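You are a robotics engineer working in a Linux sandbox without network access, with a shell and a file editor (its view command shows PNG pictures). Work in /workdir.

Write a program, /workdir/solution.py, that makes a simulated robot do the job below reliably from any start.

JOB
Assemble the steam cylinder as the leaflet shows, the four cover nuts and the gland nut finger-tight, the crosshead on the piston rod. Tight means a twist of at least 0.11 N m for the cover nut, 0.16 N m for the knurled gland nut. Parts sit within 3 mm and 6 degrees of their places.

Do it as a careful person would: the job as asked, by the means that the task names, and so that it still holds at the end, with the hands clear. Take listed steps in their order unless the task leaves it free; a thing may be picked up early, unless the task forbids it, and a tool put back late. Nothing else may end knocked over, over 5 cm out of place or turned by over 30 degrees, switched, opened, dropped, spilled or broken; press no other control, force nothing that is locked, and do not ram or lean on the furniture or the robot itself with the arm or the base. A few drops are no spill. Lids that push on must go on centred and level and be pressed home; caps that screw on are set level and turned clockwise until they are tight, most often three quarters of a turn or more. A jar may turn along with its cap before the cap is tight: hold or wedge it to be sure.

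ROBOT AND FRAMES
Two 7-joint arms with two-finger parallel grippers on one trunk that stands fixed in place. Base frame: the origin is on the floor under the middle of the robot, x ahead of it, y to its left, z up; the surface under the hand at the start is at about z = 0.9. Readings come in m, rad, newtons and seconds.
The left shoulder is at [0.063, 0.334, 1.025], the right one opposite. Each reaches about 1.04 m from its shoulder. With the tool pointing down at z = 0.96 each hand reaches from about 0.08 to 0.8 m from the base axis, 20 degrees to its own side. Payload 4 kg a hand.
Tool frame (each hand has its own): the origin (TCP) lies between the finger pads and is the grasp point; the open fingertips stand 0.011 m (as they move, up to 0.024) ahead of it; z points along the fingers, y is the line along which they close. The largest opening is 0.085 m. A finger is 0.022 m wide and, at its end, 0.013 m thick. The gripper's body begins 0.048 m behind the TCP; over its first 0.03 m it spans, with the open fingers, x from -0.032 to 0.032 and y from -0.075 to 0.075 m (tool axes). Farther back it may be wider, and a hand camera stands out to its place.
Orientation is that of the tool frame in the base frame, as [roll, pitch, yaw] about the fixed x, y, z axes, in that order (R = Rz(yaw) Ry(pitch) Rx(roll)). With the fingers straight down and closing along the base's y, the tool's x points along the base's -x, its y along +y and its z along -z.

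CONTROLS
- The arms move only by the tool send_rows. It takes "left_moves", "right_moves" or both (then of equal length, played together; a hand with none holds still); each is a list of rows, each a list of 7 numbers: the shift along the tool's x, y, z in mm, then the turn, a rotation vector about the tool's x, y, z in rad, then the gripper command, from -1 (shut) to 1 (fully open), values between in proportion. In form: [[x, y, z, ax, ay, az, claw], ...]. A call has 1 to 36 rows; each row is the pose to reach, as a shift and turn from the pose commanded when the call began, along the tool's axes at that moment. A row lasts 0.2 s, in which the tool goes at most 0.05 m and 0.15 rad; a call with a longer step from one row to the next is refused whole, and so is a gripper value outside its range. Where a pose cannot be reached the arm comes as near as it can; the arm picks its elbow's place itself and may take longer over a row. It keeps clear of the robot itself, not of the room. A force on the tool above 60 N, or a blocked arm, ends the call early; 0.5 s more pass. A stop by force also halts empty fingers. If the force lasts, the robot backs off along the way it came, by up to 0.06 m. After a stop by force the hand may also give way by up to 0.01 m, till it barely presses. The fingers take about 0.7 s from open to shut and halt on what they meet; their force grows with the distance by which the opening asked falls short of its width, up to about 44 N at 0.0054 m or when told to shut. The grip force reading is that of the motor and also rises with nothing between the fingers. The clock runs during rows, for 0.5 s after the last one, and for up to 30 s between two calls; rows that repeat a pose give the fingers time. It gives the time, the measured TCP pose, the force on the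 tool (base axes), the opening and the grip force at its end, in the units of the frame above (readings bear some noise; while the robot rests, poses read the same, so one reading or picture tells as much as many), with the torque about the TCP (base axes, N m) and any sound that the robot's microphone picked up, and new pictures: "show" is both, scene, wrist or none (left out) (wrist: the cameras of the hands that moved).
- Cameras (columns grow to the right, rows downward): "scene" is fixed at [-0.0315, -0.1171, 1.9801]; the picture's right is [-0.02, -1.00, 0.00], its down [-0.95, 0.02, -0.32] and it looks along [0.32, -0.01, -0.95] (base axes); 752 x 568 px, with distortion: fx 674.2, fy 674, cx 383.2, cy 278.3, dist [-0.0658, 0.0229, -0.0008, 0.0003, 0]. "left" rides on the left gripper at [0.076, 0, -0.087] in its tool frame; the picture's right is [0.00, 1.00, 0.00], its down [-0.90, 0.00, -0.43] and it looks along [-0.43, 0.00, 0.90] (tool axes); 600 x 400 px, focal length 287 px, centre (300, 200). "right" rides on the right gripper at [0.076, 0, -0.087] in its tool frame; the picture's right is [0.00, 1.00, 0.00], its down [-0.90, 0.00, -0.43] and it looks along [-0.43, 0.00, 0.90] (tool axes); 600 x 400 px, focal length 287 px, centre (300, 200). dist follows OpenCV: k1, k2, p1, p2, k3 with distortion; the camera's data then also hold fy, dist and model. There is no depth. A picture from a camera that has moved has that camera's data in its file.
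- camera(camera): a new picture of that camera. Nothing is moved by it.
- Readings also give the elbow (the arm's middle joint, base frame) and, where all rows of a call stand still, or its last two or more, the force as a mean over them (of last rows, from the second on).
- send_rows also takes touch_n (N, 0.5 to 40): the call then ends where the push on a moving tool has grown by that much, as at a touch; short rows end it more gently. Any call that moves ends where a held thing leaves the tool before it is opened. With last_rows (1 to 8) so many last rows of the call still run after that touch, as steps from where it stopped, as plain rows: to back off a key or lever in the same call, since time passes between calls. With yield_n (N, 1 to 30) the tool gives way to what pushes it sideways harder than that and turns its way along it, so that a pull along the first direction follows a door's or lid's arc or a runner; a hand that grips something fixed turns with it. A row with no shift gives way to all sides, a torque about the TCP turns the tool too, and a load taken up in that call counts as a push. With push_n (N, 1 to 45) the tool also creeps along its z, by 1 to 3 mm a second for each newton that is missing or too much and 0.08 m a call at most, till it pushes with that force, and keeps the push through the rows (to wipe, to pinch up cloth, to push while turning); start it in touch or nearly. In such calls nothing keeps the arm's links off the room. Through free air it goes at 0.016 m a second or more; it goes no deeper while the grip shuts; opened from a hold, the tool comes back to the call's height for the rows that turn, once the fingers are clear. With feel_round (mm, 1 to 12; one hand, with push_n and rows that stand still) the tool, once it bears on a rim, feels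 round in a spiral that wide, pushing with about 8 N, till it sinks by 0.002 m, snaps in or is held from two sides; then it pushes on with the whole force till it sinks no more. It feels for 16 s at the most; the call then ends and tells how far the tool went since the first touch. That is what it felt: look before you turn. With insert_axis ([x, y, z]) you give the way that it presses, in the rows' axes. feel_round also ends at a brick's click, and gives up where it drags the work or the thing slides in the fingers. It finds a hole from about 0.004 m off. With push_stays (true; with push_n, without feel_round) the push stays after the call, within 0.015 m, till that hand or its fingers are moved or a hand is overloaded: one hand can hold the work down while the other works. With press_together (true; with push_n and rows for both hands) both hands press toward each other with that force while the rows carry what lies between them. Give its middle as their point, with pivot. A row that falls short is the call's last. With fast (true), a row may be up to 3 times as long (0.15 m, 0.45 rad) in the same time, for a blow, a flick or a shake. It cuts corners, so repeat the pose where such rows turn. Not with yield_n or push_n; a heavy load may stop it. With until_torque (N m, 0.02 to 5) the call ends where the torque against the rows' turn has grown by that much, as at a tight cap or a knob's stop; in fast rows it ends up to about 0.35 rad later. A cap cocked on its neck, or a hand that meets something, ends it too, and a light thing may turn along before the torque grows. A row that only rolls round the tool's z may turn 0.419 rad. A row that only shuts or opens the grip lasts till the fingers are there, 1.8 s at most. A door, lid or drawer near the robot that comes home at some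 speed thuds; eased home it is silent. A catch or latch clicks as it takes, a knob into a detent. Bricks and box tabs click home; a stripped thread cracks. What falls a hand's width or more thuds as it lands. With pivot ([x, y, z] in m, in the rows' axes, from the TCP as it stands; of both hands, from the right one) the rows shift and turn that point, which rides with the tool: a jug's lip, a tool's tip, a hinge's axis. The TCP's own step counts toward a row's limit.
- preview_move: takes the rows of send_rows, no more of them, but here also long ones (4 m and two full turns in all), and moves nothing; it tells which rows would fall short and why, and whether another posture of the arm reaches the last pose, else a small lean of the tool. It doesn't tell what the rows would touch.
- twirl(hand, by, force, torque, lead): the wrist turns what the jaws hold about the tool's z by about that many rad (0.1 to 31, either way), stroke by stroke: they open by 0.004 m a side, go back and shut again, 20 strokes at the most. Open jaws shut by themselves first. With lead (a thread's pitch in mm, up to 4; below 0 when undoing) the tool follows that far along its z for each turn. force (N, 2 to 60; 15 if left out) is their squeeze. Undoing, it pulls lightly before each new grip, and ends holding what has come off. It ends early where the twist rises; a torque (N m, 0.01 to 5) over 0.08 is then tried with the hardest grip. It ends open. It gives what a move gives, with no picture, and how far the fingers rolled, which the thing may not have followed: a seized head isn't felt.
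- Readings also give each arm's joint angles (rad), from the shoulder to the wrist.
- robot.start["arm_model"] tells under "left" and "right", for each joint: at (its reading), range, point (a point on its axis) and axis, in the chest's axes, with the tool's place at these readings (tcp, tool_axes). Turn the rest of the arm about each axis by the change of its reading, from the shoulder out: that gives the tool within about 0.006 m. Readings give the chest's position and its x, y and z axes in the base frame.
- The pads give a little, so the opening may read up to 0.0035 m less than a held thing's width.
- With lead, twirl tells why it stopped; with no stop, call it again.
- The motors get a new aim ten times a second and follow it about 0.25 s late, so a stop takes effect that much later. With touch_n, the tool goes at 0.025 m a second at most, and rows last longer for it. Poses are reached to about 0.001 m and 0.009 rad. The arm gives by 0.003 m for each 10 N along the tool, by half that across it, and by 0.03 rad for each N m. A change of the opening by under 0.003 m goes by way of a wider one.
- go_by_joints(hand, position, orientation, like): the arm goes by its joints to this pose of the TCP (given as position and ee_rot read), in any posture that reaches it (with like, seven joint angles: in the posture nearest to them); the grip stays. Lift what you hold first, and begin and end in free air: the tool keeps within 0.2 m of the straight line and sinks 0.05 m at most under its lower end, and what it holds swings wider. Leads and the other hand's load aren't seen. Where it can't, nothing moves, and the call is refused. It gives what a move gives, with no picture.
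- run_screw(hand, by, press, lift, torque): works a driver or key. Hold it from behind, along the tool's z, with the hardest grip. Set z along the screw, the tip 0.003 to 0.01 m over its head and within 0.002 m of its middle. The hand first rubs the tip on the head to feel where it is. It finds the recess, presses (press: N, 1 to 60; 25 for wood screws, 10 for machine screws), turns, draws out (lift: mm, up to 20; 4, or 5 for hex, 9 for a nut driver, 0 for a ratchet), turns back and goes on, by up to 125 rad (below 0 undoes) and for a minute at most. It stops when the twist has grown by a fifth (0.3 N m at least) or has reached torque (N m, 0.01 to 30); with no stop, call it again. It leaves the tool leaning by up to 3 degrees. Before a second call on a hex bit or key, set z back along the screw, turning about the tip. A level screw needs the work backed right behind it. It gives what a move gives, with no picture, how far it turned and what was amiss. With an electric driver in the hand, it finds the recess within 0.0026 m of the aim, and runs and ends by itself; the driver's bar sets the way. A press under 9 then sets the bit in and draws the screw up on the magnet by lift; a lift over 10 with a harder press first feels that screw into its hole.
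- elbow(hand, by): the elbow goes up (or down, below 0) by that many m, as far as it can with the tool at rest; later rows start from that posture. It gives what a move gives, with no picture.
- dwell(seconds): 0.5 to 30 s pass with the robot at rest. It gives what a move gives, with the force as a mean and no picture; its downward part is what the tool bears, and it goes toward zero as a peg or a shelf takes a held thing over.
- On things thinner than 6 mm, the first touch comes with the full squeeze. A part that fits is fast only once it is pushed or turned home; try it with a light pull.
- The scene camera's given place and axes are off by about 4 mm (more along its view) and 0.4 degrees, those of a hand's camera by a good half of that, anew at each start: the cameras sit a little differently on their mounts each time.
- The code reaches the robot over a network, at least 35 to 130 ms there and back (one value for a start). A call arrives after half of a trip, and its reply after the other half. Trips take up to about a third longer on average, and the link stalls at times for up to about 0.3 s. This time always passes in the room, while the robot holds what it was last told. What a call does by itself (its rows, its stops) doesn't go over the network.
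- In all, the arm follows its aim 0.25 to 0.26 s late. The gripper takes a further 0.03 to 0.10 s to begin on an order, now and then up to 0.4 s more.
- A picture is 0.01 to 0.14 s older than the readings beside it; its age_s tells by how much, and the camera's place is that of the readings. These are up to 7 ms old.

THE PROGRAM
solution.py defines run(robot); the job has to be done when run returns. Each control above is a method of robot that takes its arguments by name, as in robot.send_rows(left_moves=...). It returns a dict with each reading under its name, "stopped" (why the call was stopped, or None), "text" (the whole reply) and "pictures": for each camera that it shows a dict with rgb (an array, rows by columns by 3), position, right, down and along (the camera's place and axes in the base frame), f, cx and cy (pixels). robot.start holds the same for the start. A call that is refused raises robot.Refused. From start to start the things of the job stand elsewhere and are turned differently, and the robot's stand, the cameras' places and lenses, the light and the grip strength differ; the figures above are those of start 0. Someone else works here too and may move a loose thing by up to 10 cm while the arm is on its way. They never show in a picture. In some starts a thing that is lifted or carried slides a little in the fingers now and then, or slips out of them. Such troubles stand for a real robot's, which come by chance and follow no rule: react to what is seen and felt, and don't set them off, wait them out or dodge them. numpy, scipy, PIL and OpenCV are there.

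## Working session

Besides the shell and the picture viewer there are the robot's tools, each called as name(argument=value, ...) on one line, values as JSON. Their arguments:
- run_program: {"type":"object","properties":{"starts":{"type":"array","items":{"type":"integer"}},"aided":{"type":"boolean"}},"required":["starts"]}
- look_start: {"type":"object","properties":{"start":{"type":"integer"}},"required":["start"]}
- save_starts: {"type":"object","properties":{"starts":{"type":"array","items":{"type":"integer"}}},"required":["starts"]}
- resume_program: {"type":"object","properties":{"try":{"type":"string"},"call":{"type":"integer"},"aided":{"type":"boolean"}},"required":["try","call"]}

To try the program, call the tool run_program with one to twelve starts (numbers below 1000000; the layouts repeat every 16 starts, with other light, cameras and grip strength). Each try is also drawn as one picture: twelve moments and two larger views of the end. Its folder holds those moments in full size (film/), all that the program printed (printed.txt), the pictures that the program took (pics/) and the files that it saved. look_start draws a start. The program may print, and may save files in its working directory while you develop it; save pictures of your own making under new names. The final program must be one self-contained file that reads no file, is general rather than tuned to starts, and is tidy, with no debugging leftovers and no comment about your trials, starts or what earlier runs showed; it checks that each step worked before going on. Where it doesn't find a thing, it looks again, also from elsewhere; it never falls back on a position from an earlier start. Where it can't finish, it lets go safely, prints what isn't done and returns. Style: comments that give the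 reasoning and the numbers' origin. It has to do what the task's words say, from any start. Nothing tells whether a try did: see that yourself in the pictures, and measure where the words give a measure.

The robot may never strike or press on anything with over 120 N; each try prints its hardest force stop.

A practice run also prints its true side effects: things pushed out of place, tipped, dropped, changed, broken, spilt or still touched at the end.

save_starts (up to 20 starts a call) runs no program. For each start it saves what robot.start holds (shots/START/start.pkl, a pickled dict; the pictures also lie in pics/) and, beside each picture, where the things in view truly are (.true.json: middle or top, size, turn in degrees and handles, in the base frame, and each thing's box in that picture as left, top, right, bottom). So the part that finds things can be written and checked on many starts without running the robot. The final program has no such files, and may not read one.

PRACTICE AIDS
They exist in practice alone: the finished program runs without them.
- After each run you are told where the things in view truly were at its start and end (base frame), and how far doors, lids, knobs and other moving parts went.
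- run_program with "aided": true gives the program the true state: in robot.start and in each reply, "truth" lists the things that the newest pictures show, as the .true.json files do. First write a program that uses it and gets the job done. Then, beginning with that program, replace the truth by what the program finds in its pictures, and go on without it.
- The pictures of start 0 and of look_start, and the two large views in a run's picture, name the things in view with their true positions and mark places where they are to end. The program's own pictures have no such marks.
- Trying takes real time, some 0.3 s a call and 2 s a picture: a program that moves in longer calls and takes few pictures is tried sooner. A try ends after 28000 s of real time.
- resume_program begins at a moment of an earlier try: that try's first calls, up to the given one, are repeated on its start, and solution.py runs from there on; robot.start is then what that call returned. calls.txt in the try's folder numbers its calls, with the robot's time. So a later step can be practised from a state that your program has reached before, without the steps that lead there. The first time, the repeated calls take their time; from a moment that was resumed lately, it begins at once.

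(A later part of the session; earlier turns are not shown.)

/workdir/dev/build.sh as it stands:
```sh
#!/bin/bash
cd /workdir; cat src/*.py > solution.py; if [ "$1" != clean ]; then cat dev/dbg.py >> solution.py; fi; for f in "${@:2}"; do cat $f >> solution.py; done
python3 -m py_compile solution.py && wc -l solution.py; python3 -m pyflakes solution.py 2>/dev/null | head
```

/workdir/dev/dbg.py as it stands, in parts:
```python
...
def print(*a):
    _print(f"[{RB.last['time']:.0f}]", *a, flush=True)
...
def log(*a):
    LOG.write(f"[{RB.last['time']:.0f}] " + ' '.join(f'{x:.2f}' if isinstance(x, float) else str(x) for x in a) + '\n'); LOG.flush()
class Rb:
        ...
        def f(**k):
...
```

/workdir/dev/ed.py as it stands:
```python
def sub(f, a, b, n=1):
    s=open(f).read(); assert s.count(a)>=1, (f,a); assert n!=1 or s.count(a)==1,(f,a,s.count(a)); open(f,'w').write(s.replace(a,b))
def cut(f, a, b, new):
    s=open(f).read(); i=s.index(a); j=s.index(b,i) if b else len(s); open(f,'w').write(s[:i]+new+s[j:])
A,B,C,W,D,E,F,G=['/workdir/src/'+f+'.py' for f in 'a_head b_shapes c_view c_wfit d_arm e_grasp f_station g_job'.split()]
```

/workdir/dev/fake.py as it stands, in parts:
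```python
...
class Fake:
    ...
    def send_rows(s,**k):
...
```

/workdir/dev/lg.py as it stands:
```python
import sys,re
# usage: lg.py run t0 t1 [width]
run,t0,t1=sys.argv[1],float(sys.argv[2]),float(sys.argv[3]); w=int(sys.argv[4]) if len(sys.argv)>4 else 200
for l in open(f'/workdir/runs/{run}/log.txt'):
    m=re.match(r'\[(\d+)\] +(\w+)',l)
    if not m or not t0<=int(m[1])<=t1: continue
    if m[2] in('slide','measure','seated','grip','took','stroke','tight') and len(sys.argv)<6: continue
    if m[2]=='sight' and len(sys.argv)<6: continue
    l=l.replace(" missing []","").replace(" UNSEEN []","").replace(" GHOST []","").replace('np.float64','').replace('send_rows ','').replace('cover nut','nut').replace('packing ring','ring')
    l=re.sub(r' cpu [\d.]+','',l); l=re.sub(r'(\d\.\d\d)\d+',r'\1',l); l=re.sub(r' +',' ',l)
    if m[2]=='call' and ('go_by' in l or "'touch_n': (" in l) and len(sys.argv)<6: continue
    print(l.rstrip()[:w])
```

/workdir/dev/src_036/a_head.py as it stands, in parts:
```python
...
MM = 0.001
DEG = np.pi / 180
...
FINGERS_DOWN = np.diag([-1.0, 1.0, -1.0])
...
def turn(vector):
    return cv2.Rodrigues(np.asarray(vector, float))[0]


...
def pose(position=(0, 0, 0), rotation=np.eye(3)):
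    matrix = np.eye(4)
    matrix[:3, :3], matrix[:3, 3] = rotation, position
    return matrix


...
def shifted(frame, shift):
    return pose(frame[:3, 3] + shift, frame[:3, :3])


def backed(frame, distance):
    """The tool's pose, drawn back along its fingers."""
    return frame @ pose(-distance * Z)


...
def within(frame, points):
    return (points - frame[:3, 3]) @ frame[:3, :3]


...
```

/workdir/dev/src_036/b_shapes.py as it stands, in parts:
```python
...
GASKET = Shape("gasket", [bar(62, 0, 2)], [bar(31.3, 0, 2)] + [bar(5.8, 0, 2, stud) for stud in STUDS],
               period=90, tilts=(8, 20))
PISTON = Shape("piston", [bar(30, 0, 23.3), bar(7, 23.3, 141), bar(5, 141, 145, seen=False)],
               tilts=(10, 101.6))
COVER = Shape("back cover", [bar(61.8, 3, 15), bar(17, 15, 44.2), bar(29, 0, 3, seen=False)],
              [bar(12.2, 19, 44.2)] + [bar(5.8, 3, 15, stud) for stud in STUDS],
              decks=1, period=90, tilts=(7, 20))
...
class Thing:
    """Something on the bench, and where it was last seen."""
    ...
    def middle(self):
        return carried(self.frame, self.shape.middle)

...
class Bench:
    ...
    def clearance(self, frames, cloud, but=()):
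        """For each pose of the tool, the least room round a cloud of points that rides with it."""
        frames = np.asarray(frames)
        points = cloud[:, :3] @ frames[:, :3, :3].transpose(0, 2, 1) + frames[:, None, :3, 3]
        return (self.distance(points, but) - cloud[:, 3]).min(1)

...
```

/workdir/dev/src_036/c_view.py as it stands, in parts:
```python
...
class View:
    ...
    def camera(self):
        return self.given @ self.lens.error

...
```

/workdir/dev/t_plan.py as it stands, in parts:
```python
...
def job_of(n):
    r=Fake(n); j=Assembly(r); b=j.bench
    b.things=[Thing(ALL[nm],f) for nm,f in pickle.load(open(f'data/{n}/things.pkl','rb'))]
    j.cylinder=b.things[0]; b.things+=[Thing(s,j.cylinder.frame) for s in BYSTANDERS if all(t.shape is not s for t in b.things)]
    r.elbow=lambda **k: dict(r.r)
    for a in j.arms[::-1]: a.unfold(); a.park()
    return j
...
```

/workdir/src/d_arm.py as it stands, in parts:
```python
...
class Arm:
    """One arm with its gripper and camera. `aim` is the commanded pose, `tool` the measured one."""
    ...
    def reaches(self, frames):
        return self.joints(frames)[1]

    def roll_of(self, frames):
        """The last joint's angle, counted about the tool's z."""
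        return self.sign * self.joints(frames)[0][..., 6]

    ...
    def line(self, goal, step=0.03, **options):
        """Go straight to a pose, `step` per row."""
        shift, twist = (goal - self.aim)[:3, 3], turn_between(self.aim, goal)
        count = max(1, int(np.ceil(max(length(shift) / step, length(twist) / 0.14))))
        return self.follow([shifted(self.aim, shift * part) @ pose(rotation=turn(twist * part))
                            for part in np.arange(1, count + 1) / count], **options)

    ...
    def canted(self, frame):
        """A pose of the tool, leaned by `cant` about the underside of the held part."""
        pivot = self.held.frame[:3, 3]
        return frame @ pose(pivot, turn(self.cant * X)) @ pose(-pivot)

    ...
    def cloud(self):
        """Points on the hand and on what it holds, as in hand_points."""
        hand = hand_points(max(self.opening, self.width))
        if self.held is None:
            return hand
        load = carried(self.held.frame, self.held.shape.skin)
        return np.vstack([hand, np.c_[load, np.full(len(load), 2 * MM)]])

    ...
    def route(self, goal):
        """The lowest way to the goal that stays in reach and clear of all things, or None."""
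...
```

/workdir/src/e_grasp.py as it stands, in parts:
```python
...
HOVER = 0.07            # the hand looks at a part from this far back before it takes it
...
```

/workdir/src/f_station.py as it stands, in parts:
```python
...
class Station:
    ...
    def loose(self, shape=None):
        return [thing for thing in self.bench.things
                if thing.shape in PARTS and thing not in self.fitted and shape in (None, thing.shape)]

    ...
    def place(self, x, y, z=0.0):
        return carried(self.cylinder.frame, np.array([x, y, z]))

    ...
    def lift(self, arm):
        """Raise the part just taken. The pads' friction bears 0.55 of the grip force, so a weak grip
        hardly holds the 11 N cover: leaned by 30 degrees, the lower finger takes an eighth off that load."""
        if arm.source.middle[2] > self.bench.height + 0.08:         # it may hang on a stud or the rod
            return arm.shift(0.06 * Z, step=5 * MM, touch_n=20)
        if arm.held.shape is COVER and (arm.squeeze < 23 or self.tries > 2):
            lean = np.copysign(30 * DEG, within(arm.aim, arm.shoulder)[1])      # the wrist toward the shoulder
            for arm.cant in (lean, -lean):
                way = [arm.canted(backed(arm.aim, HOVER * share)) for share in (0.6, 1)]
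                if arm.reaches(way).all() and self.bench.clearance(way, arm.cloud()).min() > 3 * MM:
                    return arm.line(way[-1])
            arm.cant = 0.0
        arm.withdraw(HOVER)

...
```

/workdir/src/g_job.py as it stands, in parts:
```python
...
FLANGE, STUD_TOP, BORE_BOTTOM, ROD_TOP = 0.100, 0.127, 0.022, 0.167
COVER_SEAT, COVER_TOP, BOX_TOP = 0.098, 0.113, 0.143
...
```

```bash
cd /workdir; python3 dev/lg.py 041_start234 158 420 170 all | grep -v "go_by\|sight\|stock"; python3 dev/lg.py 041_start234 716 900 170 all | grep -v "go_by\|sight"
```

```text
[158] seated piston 0.58 [-0.4 -0. 1. ] 0.17 true-est [-0.7 0.1 0.4] tilt 0 dyaw 0 z 0.92
[158] take cover[88, 307, 22] 0.67 left cost 0.09 lean 0.02
[170] grip back cover 0.69 pic 24 d [-0.9 0.4 0.1] turn [ 0. -0.4 0.1] true-est [-0.5 -0.2 0.1] tilt 0 dyaw -0 z 0.9 w 34.40
[173] spy {} rel [-1. -0.4 23.1] at [ 79.2 301.9 87.9] tilt 29 w 34.40
[173] took True 34.40
[178] spy {} rel [-1.8 0.5 24.1] at [ -9.8 -2.1 196.9] tilt 29 w 34.40
[178] grip back cover 0.63 pic 27 d [0. 0.2 4.3] turn [-0.4 0.1 0.6] true-est [-2. -0.2 0.8] tilt 29 dyaw -0 z 1.04 w 34.40
[180] spy {'step': 0.00, 'touch_n': 8} rel [-0.8 0.1 27.8] at [ 0.2 -1.1 188.9] tilt 0 w 34.40
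[181] spy {'step': 0.01} rel [-1.6 0.2 28.4] at [ 0.2 -0.1 187.9] tilt 0 w 34.40
[182] spy {'step': 0.01} rel [-1.3 -0.4 28. ] at [ 0.2 -1.1 187.9] tilt 0 w 34.40
[183] spy {'step': 0.01} rel [-1.5 0.3 27.5] at [ 0.2 -0.1 188.9] tilt 0 w 34.40
[184] spy {'step': 0.01} rel [-1.2 -0. 27.9] at [ 0.2 -1.1 188.9] tilt 0 w 34.40
[185] spy {'step': 0.01} rel [-1.3 -0.5 27.4] at [ 1.2 -0.1 188.9] tilt 0 w 34.40
[188] call 98 left {'touch_n': 8} row 14 TOUCH F [-0.1 -0.7 1.2] at [ 457.8 228.8 1095. ]
[188] spy {'step': 0.00, 'touch_n': 8} rel [-1.4 -0.1 49. ] at [ 1.2 -0.1 145.9] tilt 0 w 0.00
[188] TROUBLE the back cover has slipped out of the fingers pic 34 call 99
[199] seated back cover 0.20 [ 0. 0.3 -1.2] 0.60 true-est [ 1.3 0.1 25.8] tilt 0 dyaw -7 z 1.02
[203] seated back cover 0.20 [ 0.1 -0.2 -0.3] 1.03 true-est [ 1.3 0.1 25.8] tilt 0 dyaw -7 z 1.02
[206] seated back cover 0.21 [ 0.3 0. -0.7] 1.34 true-est [ 1.3 0.1 25.8] tilt 0 dyaw -7 z 1.02
[206] TROUBLE the back cover does not sit in its place pic 38 call 110
[226] take cover[2, 0, 144] 0.59 left cost 0.54 lean 0.08
[267] grip back cover 0.60 pic 45 d [-0.9 0.4 -0.1] turn [-0. 0.4 0. ] true-est [ 0.3 -0.4 1.6] tilt 0 dyaw -0 z 1.02 w 34.50
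[270] spy {'step': 0.00, 'touch_n': 20} rel [ 0.1 0. 16.5] at [ 1.2 0.9 203.9] tilt 1 w 34.50
[270] took True 34.50
[271] grip back cover 0.61 pic 47 d [-0.6 -0.1 1.2] turn [-0.1 -1.1 -0.1] true-est [-0.5 -0.2 1.2] tilt 1 dyaw 0 z 1.07 w 34.50
[272] spy {'step': 0.00, 'touch_n': 8} rel [ 0.6 0.2 17.4] at [ 1.2 -1.1 192.9] tilt 1 w 34.50
[273] spy {'step': 0.01} rel [ 0.6 0.3 17.6] at [ 1.2 -1.1 192.9] tilt 1 w 34.50
[274] spy {'step': 0.01} rel [ 0.3 -0.1 17.1] at [ 0.2 -0.1 193.9] tilt 1 w 34.50
[275] spy {'step': 0.01} rel [ 0.4 0.4 17. ] at [ 2.2 -0.1 193.9] tilt 1 w 34.50
[276] spy {'step': 0.01} rel [ 0.2 -0.3 16.9] at [ -0.8 -0.1 193.9] tilt 1 w 34.50
[277] spy {'step': 0.01} rel [ 0.4 0.3 17.2] at [ 1.2 -0.1 193.9] tilt 1 w 34.50
[282] spy {'step': 0.00, 'touch_n': 8} rel [ 0.4 -0.2 17.2] at [ 2.2 0.9 150.9] tilt 4 w 34.50
[282] slide gate 69.00 gap 30.02 F [ -0.6 -0.4 -11.1]
[282] spy {'step': 0.01} rel [ 0.9 0.1 16.6] at [ 1.2 -0.1 150.9] tilt 4 w 34.50
[283] spy {'step': 0.01} rel [ 0.2 -0.1 17.3] at [ 1.2 0.9 150.9] tilt 4 w 34.50
[284] spy {'step': 0.01} rel [ 1. 0.1 16.8] at [ 1.2 -0.1 150.9] tilt 4 w 34.50
[285] spy {'step': 0.01} rel [ 1. 0.1 16.7] at [ 1.2 -0.1 150.9] tilt 4 w 34.50
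[286] spy {'step': 0.01} rel [ 0.5 -0.3 17.2] at [ 1.2 0.9 150.9] tilt 4 w 34.50
[288] call 156 left {'touch_n': 8} row 6 TOUCH F [-1.6 0.1 -9.2] at [ 457.6 229.9 1062.7]
[288] spy {'step': 0.00, 'touch_n': 8} rel [ 0.5 -0.1 17.7] at [ 1.2 -0.1 144.9] tilt 0 w 34.50
[292] call 158 left {'push_n': 10, 'feel_round': 4} row 2 it sank and bears again, or is held from two sides F [-0.1 -0.2 -6.6] at [ 455.9 230. 1035.5]
[292] spy {'step': 0.00, 'touch_n': 8} rel [ 1.1 0.3 17.6] at [ 0.2 -0.1 117.9] tilt 0 w 34.50
[292] slide gate 26.00 gap -2.59 F [-0.2 -0.6 -6.7]
[306] seated back cover 0.63 [ 0. 0.8 -2.5] 0.24 true-est [-0.7 1.1 -2.2] tilt 0 dyaw -0 z 0.99
[309] seated back cover 0.64 [ 0.1 0.6 -2.5] 0.26 true-est [-0.7 1.1 -2.2] tilt 0 dyaw -0 z 0.99
[313] seated back cover 0.62 [ 0.2 0.6 -2.3] 0.21 true-est [-0.7 1.1 -2.2] tilt 0 dyaw -0 z 0.99
[313] TROUBLE the back cover does not sit in its place pic 65 call 170
[333] take cover[0, 1, 117] 0.52 left cost 0.94 lean 0.21
[372] grip back cover 0.64 pic 72 d [-0.8 0.2 -0.1] turn [0.2 0.2 0.1] true-est [-1.4 0.4 0.6] tilt 0 dyaw 0 z 0.99 w 34.40
[376] spy {'step': 0.00, 'touch_n': 20} rel [-0.4 0.5 16.9] at [ 0.2 -0.1 174.9] tilt 0 w 34.40
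[376] took True 34.40
[377] grip back cover 0.66 pic 74 d [-0.2 0.1 1.3] turn [-0.1 0.3 0.1] true-est [-1. 0.5 1.3] tilt 1 dyaw 0 z 1.07 w 34.40
[378] spy {'step': 0.00, 'touch_n': 8} rel [-0.4 -0.1 17.4] at [ -0.8 0.9 191.9] tilt 1 w 34.40
[379] spy {'step': 0.01} rel [-0.5 -0.3 17.6] at [ -0.8 0.9 191.9] tilt 1 w 34.40
[384] spy {'step': 0.00, 'touch_n': 8} rel [-0.7 0.1 17.5] at [ -0.8 0.9 149.9] tilt 0 w 34.40
[384] slide gate 69.00 gap 29.22 F [ 0.3 -2.6 -10.4]
[384] spy {'step': 0.01} rel [ 0. -0.5 17. ] at [ -1.8 1.9 148.9] tilt 1 w 34.40
[385] spy {'step': 0.01} rel [-0.1 0. 16.9] at [ -0.8 0.9 148.9] tilt 0 w 34.40
[389] spy {'step': 0.00, 'touch_n': 8} rel [-0.1 -0.1 16.7] at [ -0.8 0.9 119.9] tilt 0 w 34.40
[389] slide gate 26.00 gap -1.58 F [ -1.1 0.4 -11.9]
[404] seated back cover 0.61 [-0.3 0.9 -2.3] 0.19 true-est [-0.7 1.1 -2.2] tilt 0 dyaw -0 z 0.99
[408] seated back cover 0.62 [-0.2 0.8 -2.4] 0.21 true-est [-0.7 1.1 -2.2] tilt 0 dyaw -0 z 0.99
[412] seated back cover 0.62 [-0.2 0.8 -2.4] 0.17 true-est [-0.7 1.1 -2.2] tilt 0 dyaw -0 z 0.99
[412] TROUBLE the back cover does not sit in its place pic 84 call 216
[716] seated back cover 0.62 [ 0.6 0.6 -2.1] 0.10 true-est [ 0.3 0.1 -2.2] tilt 0 dyaw -0 z 0.99
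[716] TROUBLE the back cover does not sit in its place pic 149 call 367
[737] stock 153
[737] take cover[1, 1, 117] 0.53 left cost 1.04 lean 0.38
[776] grip back cover 0.63 pic 156 d [-0.8 0.2 -0.1] turn [ 0.2 -0. -0.1] true-est [-0.6 -0.5 0.5] tilt 0 dyaw -0 z 0.99 w 34.50
[779] spy {'step': 0.00, 'touch_n': 20} rel [-0.9 -1. 77.9] at [ 0.2 -0.1 117.9] tilt 0 w 14.20
[779] TROUBLE the back cover has slipped out of the fingers pic 157 call 387
[799] stock 161
[799] take cover[1, 0, 117] 0.51 left cost 1.13 lean 0.34
[838] grip back cover 0.58 pic 164 d [-0.5 0.1 0.1] turn [0.1 0. 0. ] true-est [-0.9 -0.1 0.4] tilt 0 dyaw -0 z 0.99 w 34.20
[842] spy {'step': 0.00, 'touch_n': 20} rel [ 0.3 -0.7 78.5] at [ 0.2 -0.1 117.9] tilt 0 w 14.10
[842] TROUBLE the back cover has slipped out of the fingers pic 165 call 407
[843] call 408 left {} row 4 the held thing left the tool F [-1.4 0.8 0.6] at [ 429.1 267.2 1117.7]
[843] TROUBLE the left arm was stopped on its way: stopped in row 4 (left hand): the held thing left the tool; the commanded pose is now the measured one pic 165 call 408
[843] end MB 355 pics 165 calls 408
```

```bash
cd /workdir; cat > /tmp/e.py <<'EOF'
exec(open('/workdir/dev/ed.py').read())
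cut(F,'''                way = [arm.canted(backed''','''            arm.cant = 0.0''','''                # It is first tipped on its rim, 62 mm from its middle, and only then lifted off.
                way = [arm.canted(backed(arm.aim, rise)) for rise in (0.031, 0.045, HOVER)]
                if arm.reaches(way).all() and self.bench.clearance(way[1:], arm.cloud()).min() > 3 * MM:
                    return arm.line(way[0]) and arm.line(way[-1], step=5 * MM)
''')
EOF
python3 /tmp/e.py; cat > dev/x6.py <<'EOF'
_line = Arm.line
def spy(self, *a, **k):
    r = _line(self, *a, **k)
    if self.held and self.held.shape is COVER:
        RB.camera(camera='left'); t = [t for t in RB.truth if t['name'] == 'back cover']
        if t: log('   spy', k, 'rel', within(self.tool, np.array(t[0]['centre'])) / MM, 'at', np.array(t[0]['centre']) / MM, 'tilt', t[0]['tilt'], 'w', self.width / MM)
    return r
Arm.line = spy
EOF
dev/build.sh x dev/x6.py
```

```text
2187 solution.py
```

run_program(starts=[234], aided=true)

```text
start 234: the program ran to its end; ended at 1295 s after 808 calls; force stops 0; side effects: none; picture: runs/042_start234/film.png
truly, at the start (base frame, m): piston with rod middle [0.595, 0.356, 0.972], turned 112.0 degrees; copper gasket middle [0.361, 0.41, 0.915], turned -90.0 degrees; back cover middle [0.544, 0.537, 0.922], turned 16.0 degrees; neck bush middle [0.602, 0.247, 0.904], turned -168.0 degrees; packing ring middle [0.411, -0.166, 0.904], turned 70.0 degrees; packing ring middle [0.381, -0.248, 0.904], turned -72.0 degrees; crosshead middle [0.384, -0.094, 0.935], turned -90.0 degrees; cover nut middle [0.555, 0.229, 0.904], turned 61.0 degrees; cover nut middle [0.388, 0.109, 0.909], turned -68.0 degrees; cover nut middle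 [0.309, -0.285, 0.904], turned -85.0 degrees; cover nut middle [0.461, 0.119, 0.904], turned 7.0 degrees; knurled gland nut middle [0.317, -0.184, 0.908], turned -89.0 degrees; cylinder leaflet middle [0.552, -0.13, 1.033], turned -90.0 degrees
truly, at the end (base frame, m): copper gasket middle [0.457, 0.23, 1.001], turned -179.0 degrees; back cover middle [0.457, 0.23, 1.02], turned 0.0 degrees; crosshead middle [0.457, 0.23, 1.078], turned -90.0 degrees; cover nut middle [0.421, 0.265, 1.017], turned -31.0 degrees; cover nut middle [0.491, 0.265, 1.017], turned 122.0 degrees; cover nut middle [0.491, 0.195, 1.017], turned 31.0 degrees; cover nut middle [0.421, 0.195, 1.017], turned 4.0 degrees; knurled gland nut middle [0.457, 0.23, 1.041], turned 49.0 degrees; vice jaw middle [0.261, 0.67, 0.97], slid to 0.0 (shut 0.0, open 0.08); vice screw bar middle [0.186, 0.67, 0.946], turned to 0.0 degrees (shut 0.0, open 200.0); safety goggles middle [0.386, -0.77, 0.937], turned -80.0 degrees; chip brush middle [0.436, -0.51, 0.908], turned 5.0 degrees
truly, parts that move: vice jaw slides from 0 (shut) to 80 (open) mm: 0 at the start, 0 to 0 on the way, 0 at the end; left fitting bench drawer slides from 0 (shut) to 445 (open) mm: 0 at the start, 0 to 0 on the way, 0 at the end; vice screw bar turns from 0 (shut) to 200 (open) degrees: 0 at the start, 0 to 0 on the way, 0 at the end; bench lamp switch slides from 0 (shut) to 2 (open) mm: -0 at the start, -0 to -0 on the way, -0 at the end
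[77] done: finding the things
[156] done: gasket
[198] done: piston
[289] done: room round the cylinder
[333] done: back cover
[496] done: cover nut 1
[662] done: cover nut 2
[830] done: cover nut 3
[1044] done: cover nut 4
[1072] done: neck bush
[1103] done: packing ring 1
[1132] done: packing ring 2
[1250] done: gland nut
[1285] done: crosshead
```

```bash
cd /workdir; python3 dev/lg.py 042_start234 289 335 150 all | grep -v "go_by\|sight\|stock"; cat > dev/tw.sh <<'EOF'
#!/bin/bash
# twists of each tightening
for r in "$@"; do echo -n "$r: "; grep -a "\] tight" runs/$r/log.txt | awk '{ if ($3==0) printf "| "; printf "%s ", $5 }'; echo; done
EOF
chmod +x dev/tw.sh; dev/tw.sh 042_start234 036_start224 036_start238 036_start247 036_start237; grep -a -h "proud\|wipe" runs/036_*/log.txt | awk '{print $2,$3}' | tr '\n' ' '
```

```text
[289] set down nut[192, 100, 4] 1.00
[289] take cover[88, 307, 22] 0.68 left cost 0.00 lean 0.01
[300] grip back cover 0.69 pic 37 d [-0.3 -0. 0.1] turn [ 0.1 -0.2 0.3] true-est [-1. 0.2 0.4] tilt 0 dyaw 0 z 0.9 w 34.20
[302] spy {'step': 0.01} rel [ 0.1 0. 16.9] at [544. 535. 992.] tilt 0 w 34.20
[302] took True 34.20
[307] spy {} rel [ 0.6 -0.1 17.5] at [ 456. 230. 1103.] tilt 1 w 34.20
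[307] grip back cover 0.64 pic 40 d [-0. 0.1 1.4] turn [-0.3 -0.3 -0. ] true-est [-1.2 -0.3 1.4] tilt 1 dyaw -0 z 1.08 w 34.20
[308] spy {'step': 0.00, 'touch_n': 8} rel [-0.3 0. 17.3] at [ 457. 231. 1093.] tilt 1 w 34.20
[309] spy {'step': 0.01} rel [-0.3 0.1 17.5] at [ 457. 231. 1093.] tilt 1 w 34.20
[310] spy {'step': 0.01} rel [-0.1 0.4 16.6] at [ 456. 230. 1093.] tilt 1 w 34.20
[314] spy {'step': 0.00, 'touch_n': 8} rel [ 0.5 -0.2 16.9] at [ 455. 229. 1051.] tilt 1 w 34.20
[314] slide gate 69.00 gap 29.89 F [ 1.5 0.9 -11.4]
[315] spy {'step': 0.01} rel [-0.3 -0. 17.7] at [ 457. 230. 1049.] tilt 1 w 34.20
[316] spy {'step': 0.01} rel [ 0.2 -0.1 17.3] at [ 456. 230. 1049.] tilt 1 w 34.20
[317] spy {'step': 0.01} rel [-0.3 -0.1 17.5] at [ 457. 230. 1048.] tilt 1 w 34.20
[318] spy {'step': 0.01} rel [-0.4 0.1 17.2] at [ 456. 230. 1049.] tilt 1 w 34.20
[319] spy {'step': 0.01} rel [ 0.3 0.3 16.6] at [ 456. 230. 1050.] tilt 1 w 34.20
[322] spy {'step': 0.00, 'touch_n': 8} rel [-0. -0. 17.5] at [ 457. 230. 1020.] tilt 0 w 34.20
[322] slide gate 26.00 gap -0.51 F [-2.5 0.9 -3.3]
[333] seated back cover 0.61 [0.8 0. 0.1] 0.19 true-est [ 0.5 -0. 0.1] tilt 0 dyaw 0 z 0.99
[333] take nut[7, 135, 4] 1.00 left cost 0.21 lean 0.00
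042_start234: | 0.19 0.22 0.16 | 0.08 0.25 0.20 | 0.11 0.26 0.21 | 0.19 0.17 0.22 | 0.09 0.17 0.17 0.20 0.27 0.21 
036_start224: | 0.22 0.30 0.27 0.34 | 0.24 0.26 0.32 0.43 | 0.15 0.26 0.35 | 0.01 0.04 -0.00 0.04 0.03 0.03 -0.00 | 0.25 0.27 0.31 0.32 | 0.21 0.24 0.30 0.24 0.58 
036_start238: | 0.27 0.29 0.41 | 0.23 0.31 0.30 0.44 | 0.15 0.19 0.26 0.27 0.39 | 0.22 0.22 0.30 0.35 | 0.20 0.25 0.25 0.35 
036_start247: | 0.26 0.18 0.28 0.30 | 0.25 0.17 0.31 0.25 0.23 0.27 0.22 0.20 0.22 0.16 0.18 0.11 0.11 0.09 | 0.29 | 0.18 0.19 0.27 | 0.21 0.23 0.32 0.29 0.30 0.29 0.23 0.26 0.21 0.17 0.18 0.18 0.07 0.10 | 0.28 | 0.21 0.20 0.28 0.30 
036_start237: | 0.21 0.23 0.29 0.23 0.28 0.28 0.24 0.21 0.22 0.22 0.21 0.15 0.14 0.12 | 0.32 | 0.17 0.17 0.24 0.26 0.26 0.30 0.20 0.24 0.25 0.18 0.14 0.14 0.12 0.12 | 0.32 | 0.15 0.21 0.28 0.27 | 0.18 0.27 0.27 0.30 | 0.27 0.30 
proud -0.22 proud -0.03 proud -0.40 proud -0.28 proud -0.49 proud -0.49 proud 0.13 proud 0.03 proud -0.07 proud 0.09 proud -0.01 proud 0.09 proud -0.29 proud 4.32 proud -0.17 proud -0.19 wipe -0.00 wipe -0.00 wipe -0.00 wipe -0.00 wipe -0.00 wipe -0.00 proud 0.04 proud 0.12 proud 0.13 wipe -0.00 wipe -0.00 wipe -0.00 wipe -0.00 proud -0.21 proud -0.32 proud 0.08 proud -0.22 proud -0.31 proud -0.42 proud -0.13 proud -0.32 proud -0.42 proud -0.07 proud -0.07 proud -0.17 proud -0.15 proud 0.13 proud -0.16 
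```

```bash
cd /workdir; cat > dev/t_cant.py <<'EOF'
exec(open('/workdir/dev/t_plan.py').read().split("\nif __name__")[0])
for n in range(16):
    j=job_of(n); arm=j.left; b=j.bench
    b.things[:]=[t for t in b.things if t.shape not in (PISTON,GASKET)]; b.headroom=.97
    part=j.loose(COVER)[0]; b.things.remove(part); out=''
    for yaw in np.arange(0,360,15)*DEG:
        tool=pose(part.frame[:3,3]+.041*Z,turn(yaw*Z)@FINGERS_DOWN)
        if not arm.reaches(tool): out+='.'; continue
        arm.held=Thing(COVER,np.linalg.inv(tool)@part.frame); arm.opening=0; arm.width=.034; s=[]
        for arm.cant in (30*DEG,-30*DEG):
            way=[arm.canted(backed(tool,r)) for r in (.031,.045,.07)]
            s.append((arm.reaches(way).all(),b.clearance(way[1:],arm.cloud()).min()>3*MM))
        out+=str(sum(a and c for a,c in s)) if any(a and c for a,c in s) else ('c' if any(a for a,c in s) else 'r')
    arm.cant=0; b.things.append(part); arm.held=None
    seat=j.seat(.182); o2=''
    for yaw in np.arange(0,360,15)*DEG:
        tool=pose(seat[:3,3]+.041*Z,turn(yaw*Z)@FINGERS_DOWN); arm.held=Thing(COVER,np.linalg.inv(tool)@seat); k=0
        for arm.cant in (30*DEG,-30*DEG): k+=bool(arm.reaches(arm.canted(tool)))
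        o2+=str(k)
    print(n,part.middle.round(2),out,o2)
EOF
python3 dev/t_cant.py
```

```text
0 [1. 0. 1.] .1112222222222222222111. 011111112222111111101121
1 [0. 1. 1.] 1...11111122222222211111 211211122222222211121122
2 [0. 1. 1.] 11..11111112222222211111 211211222222222211221122
3 [1. 1. 1.] 1..11rc1111222111cc111r1 101111111222211111110112
4 [0. 0. 1.] ..2112222222222222222111 101111112222211111101121
5 [1. 0. 1.] ..1111111222222221111111 011111111222111111100121
6 [0. 0. 1.] ..2112222222222222222112 111111122222221111111221
7 [0. 0. 1.] ..2112222222222222222112 111111112222221111111122
8 [0. 0. 1.] ..2112222222222222221112 111111122222211111111221
9 [1. 1. 1.] 1..1rr11111122221111111r 110111111222221111110112
10 [1. 1. 1.] 1..11r1111122222211111r1 110111111222221111110112
11 [0. 0. 1.] 2..211222222222222222111 211211122222222211121122
12 [1. 0. 1.] ...111111122222221111111 111111111222221111110112
13 [1. 0. 1.] ..111211222222222211111. 011111112222111111101211
14 [1. 0. 1.] 1..11r1111122222211111r1 111111111222221111110112
15 [1. 0. 1.] .1111111222222221111111. 011111111221111111100110
```

```bash
cd /workdir; cat > /tmp/e.py <<'EOF'
exec(open('/workdir/dev/ed.py').read())
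sub(F,'''            lean = np.copysign(30 * DEG, within(arm.aim, arm.shoulder)[1])      # the wrist toward the shoulder
            for arm.cant in (lean, -lean):
''','''            inward = np.sign(within(arm.aim, arm.shoulder)[1])      # the wrist goes toward the shoulder
            for arm.cant in inward * np.array([30, -30, 20, -20]) * DEG:
''')
EOF
python3 /tmp/e.py; cat > dev/t_cant.py <<'EOF'
exec(open('/workdir/dev/t_plan.py').read().split("\nif __name__")[0])
for n in range(16):
    j=job_of(n); arm=j.left; b=j.bench
    b.things[:]=[t for t in b.things if t.shape not in (PISTON,GASKET)]+[Thing(PISTON,j.seat(BORE_BOTTOM))]; b.headroom=.97
    part=j.loose(COVER)[0]; b.things.remove(part); out=[]; t0=time.time()
    for yaw in np.arange(0,360,30)*DEG:
        tool=pose(part.frame[:3,3]+.041*Z,turn(yaw*Z)@FINGERS_DOWN)
        if not arm.reaches(tool): continue
        arm.held=Thing(COVER,np.linalg.inv(tool)@part.frame); arm.opening=0; arm.width=.034
        for arm.cant in np.sign(within(tool,arm.shoulder)[1])*np.array([30,-30,20,-20])*DEG:
            way=[arm.canted(backed(tool,r)) for r in (.031,.045,.07)]
            if arm.reaches(way).all() and b.clearance(way[1:],arm.cloud()).min()>3*MM: break
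        else: out.append('none'); continue
        arm.aim=way[-1]
        def tools(seat):
            tool=seat@np.linalg.inv(arm.held.frame)
            return [arm.canted(shifted(tool,(j.place(0,0,.182)-seat[:3,3])*Z)),tool]
        for k,seat in enumerate(sorted([j.seat(COVER_SEAT,yaw=q*np.pi/2) for q in range(4)],key=lambda seat:abs(arm.roll_of(tools(seat)[0])-arm.roll_of(arm.aim)))):
            r=arm.reaches(tools(seat)).all() and arm.route(tools(seat)[0])
            if r: out.append(f'{k}:{np.arcsin(min(abs(f[2,1]) for f in r))/DEG:.0f}'); break
        else: out.append('NOWAY')
    print(n,out,round(time.time()-t0))
EOF
python3 dev/t_cant.py
```

```text
0 ['0:29', '0:28', '0:29', '0:28', '0:28', '0:29', '0:29', '0:28', '0:29', '2:0', '0:29'] 1
1 ['2:1', '0:29', '2:27', '0:28', '0:29', '0:29', '0:29', '0:29', '0:29', '0:28', '0:29'] 2
2 ['0:23', '2:21', '0:0', '0:23', '0:30', '0:22', '0:23', '0:23', '0:23', '0:23', '0:23'] 2
3 ['2:0', '2:19', '0:0', '0:25', '0:30', '1:24', '0:24', '0:0', '0:0', '0:25', '0:16'] 5
4 ['2:0', '0:0', '0:27', '0:27', '0:27', '0:27', '0:27', '0:27', '0:27', '0:27', '1:10'] 2
5 ['2:0', '2:20', '1:29', '0:30', '0:30', '1:24', '0:24', '0:24', '0:24', '0:24', '2:3'] 2
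6 ['2:0', '0:24', '1:29', '0:30', '0:30', '0:30', '0:24', '0:24', '0:24', '0:24', '2:4'] 2
7 ['0:21', '2:23', '0:30', '0:30', '0:30', '0:30', '0:30', '0:21', '0:30', '1:21', '2:0'] 2
8 ['0:17', '2:26', '0:29', '0:29', '0:29', '0:29', '0:29', '0:17', '0:29', '0:29', '2:1'] 2
9 ['2:0', '0:20', '0:29', '0:29', '0:29', '0:30', '0:29', '0:29', '0:29', '0:29', '1:18'] 2
10 ['2:1', '1:0', '0:30', '0:30', '0:30', '0:30', '0:30', '0:30', '0:30', '0:30', '1:12'] 2
11 ['2:4', '0:0', '0:30', '0:30', '0:30', '0:30', '0:30', '0:19', '0:19', '0:30', '0:30'] 1
12 ['0:0', '0:27', '0:27', '0:27', '0:27', '0:27', '0:27', '0:27', '0:27', '2:0'] 2
13 ['0:28', '2:14', '0:28', '0:27', '0:27', '0:27', '0:28', '0:27', '0:28', '2:0', '2:1'] 2
14 ['2:0', '2:24', '0:30', '0:30', '0:30', '0:30', '0:30', '0:20', '0:20', '0:30', '1:13'] 2
15 ['2:12', '0:28', '0:28', '0:28', '0:28', '0:28', '0:28', '0:28', '0:28', '3:0', '2:0'] 2
```

```bash
cd /workdir; cat > solution.py <<'EOF'
def run(robot):
    out = []
    for k in range(3):
        r = robot.send_rows(left_moves=[[0,0,0,0,0,0,-1]]*2, right_moves=[[0,0,0,0,0,0,-1]]*2); out.append((r['left_grip_force'], r['right_grip_force']))
        robot.send_rows(left_moves=[[0,0,0,0,0,0,-.4]]*2, right_moves=[[0,0,0,0,0,0,-.4]]*2)
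    print(out)
EOF
```

```text
(no output)
```

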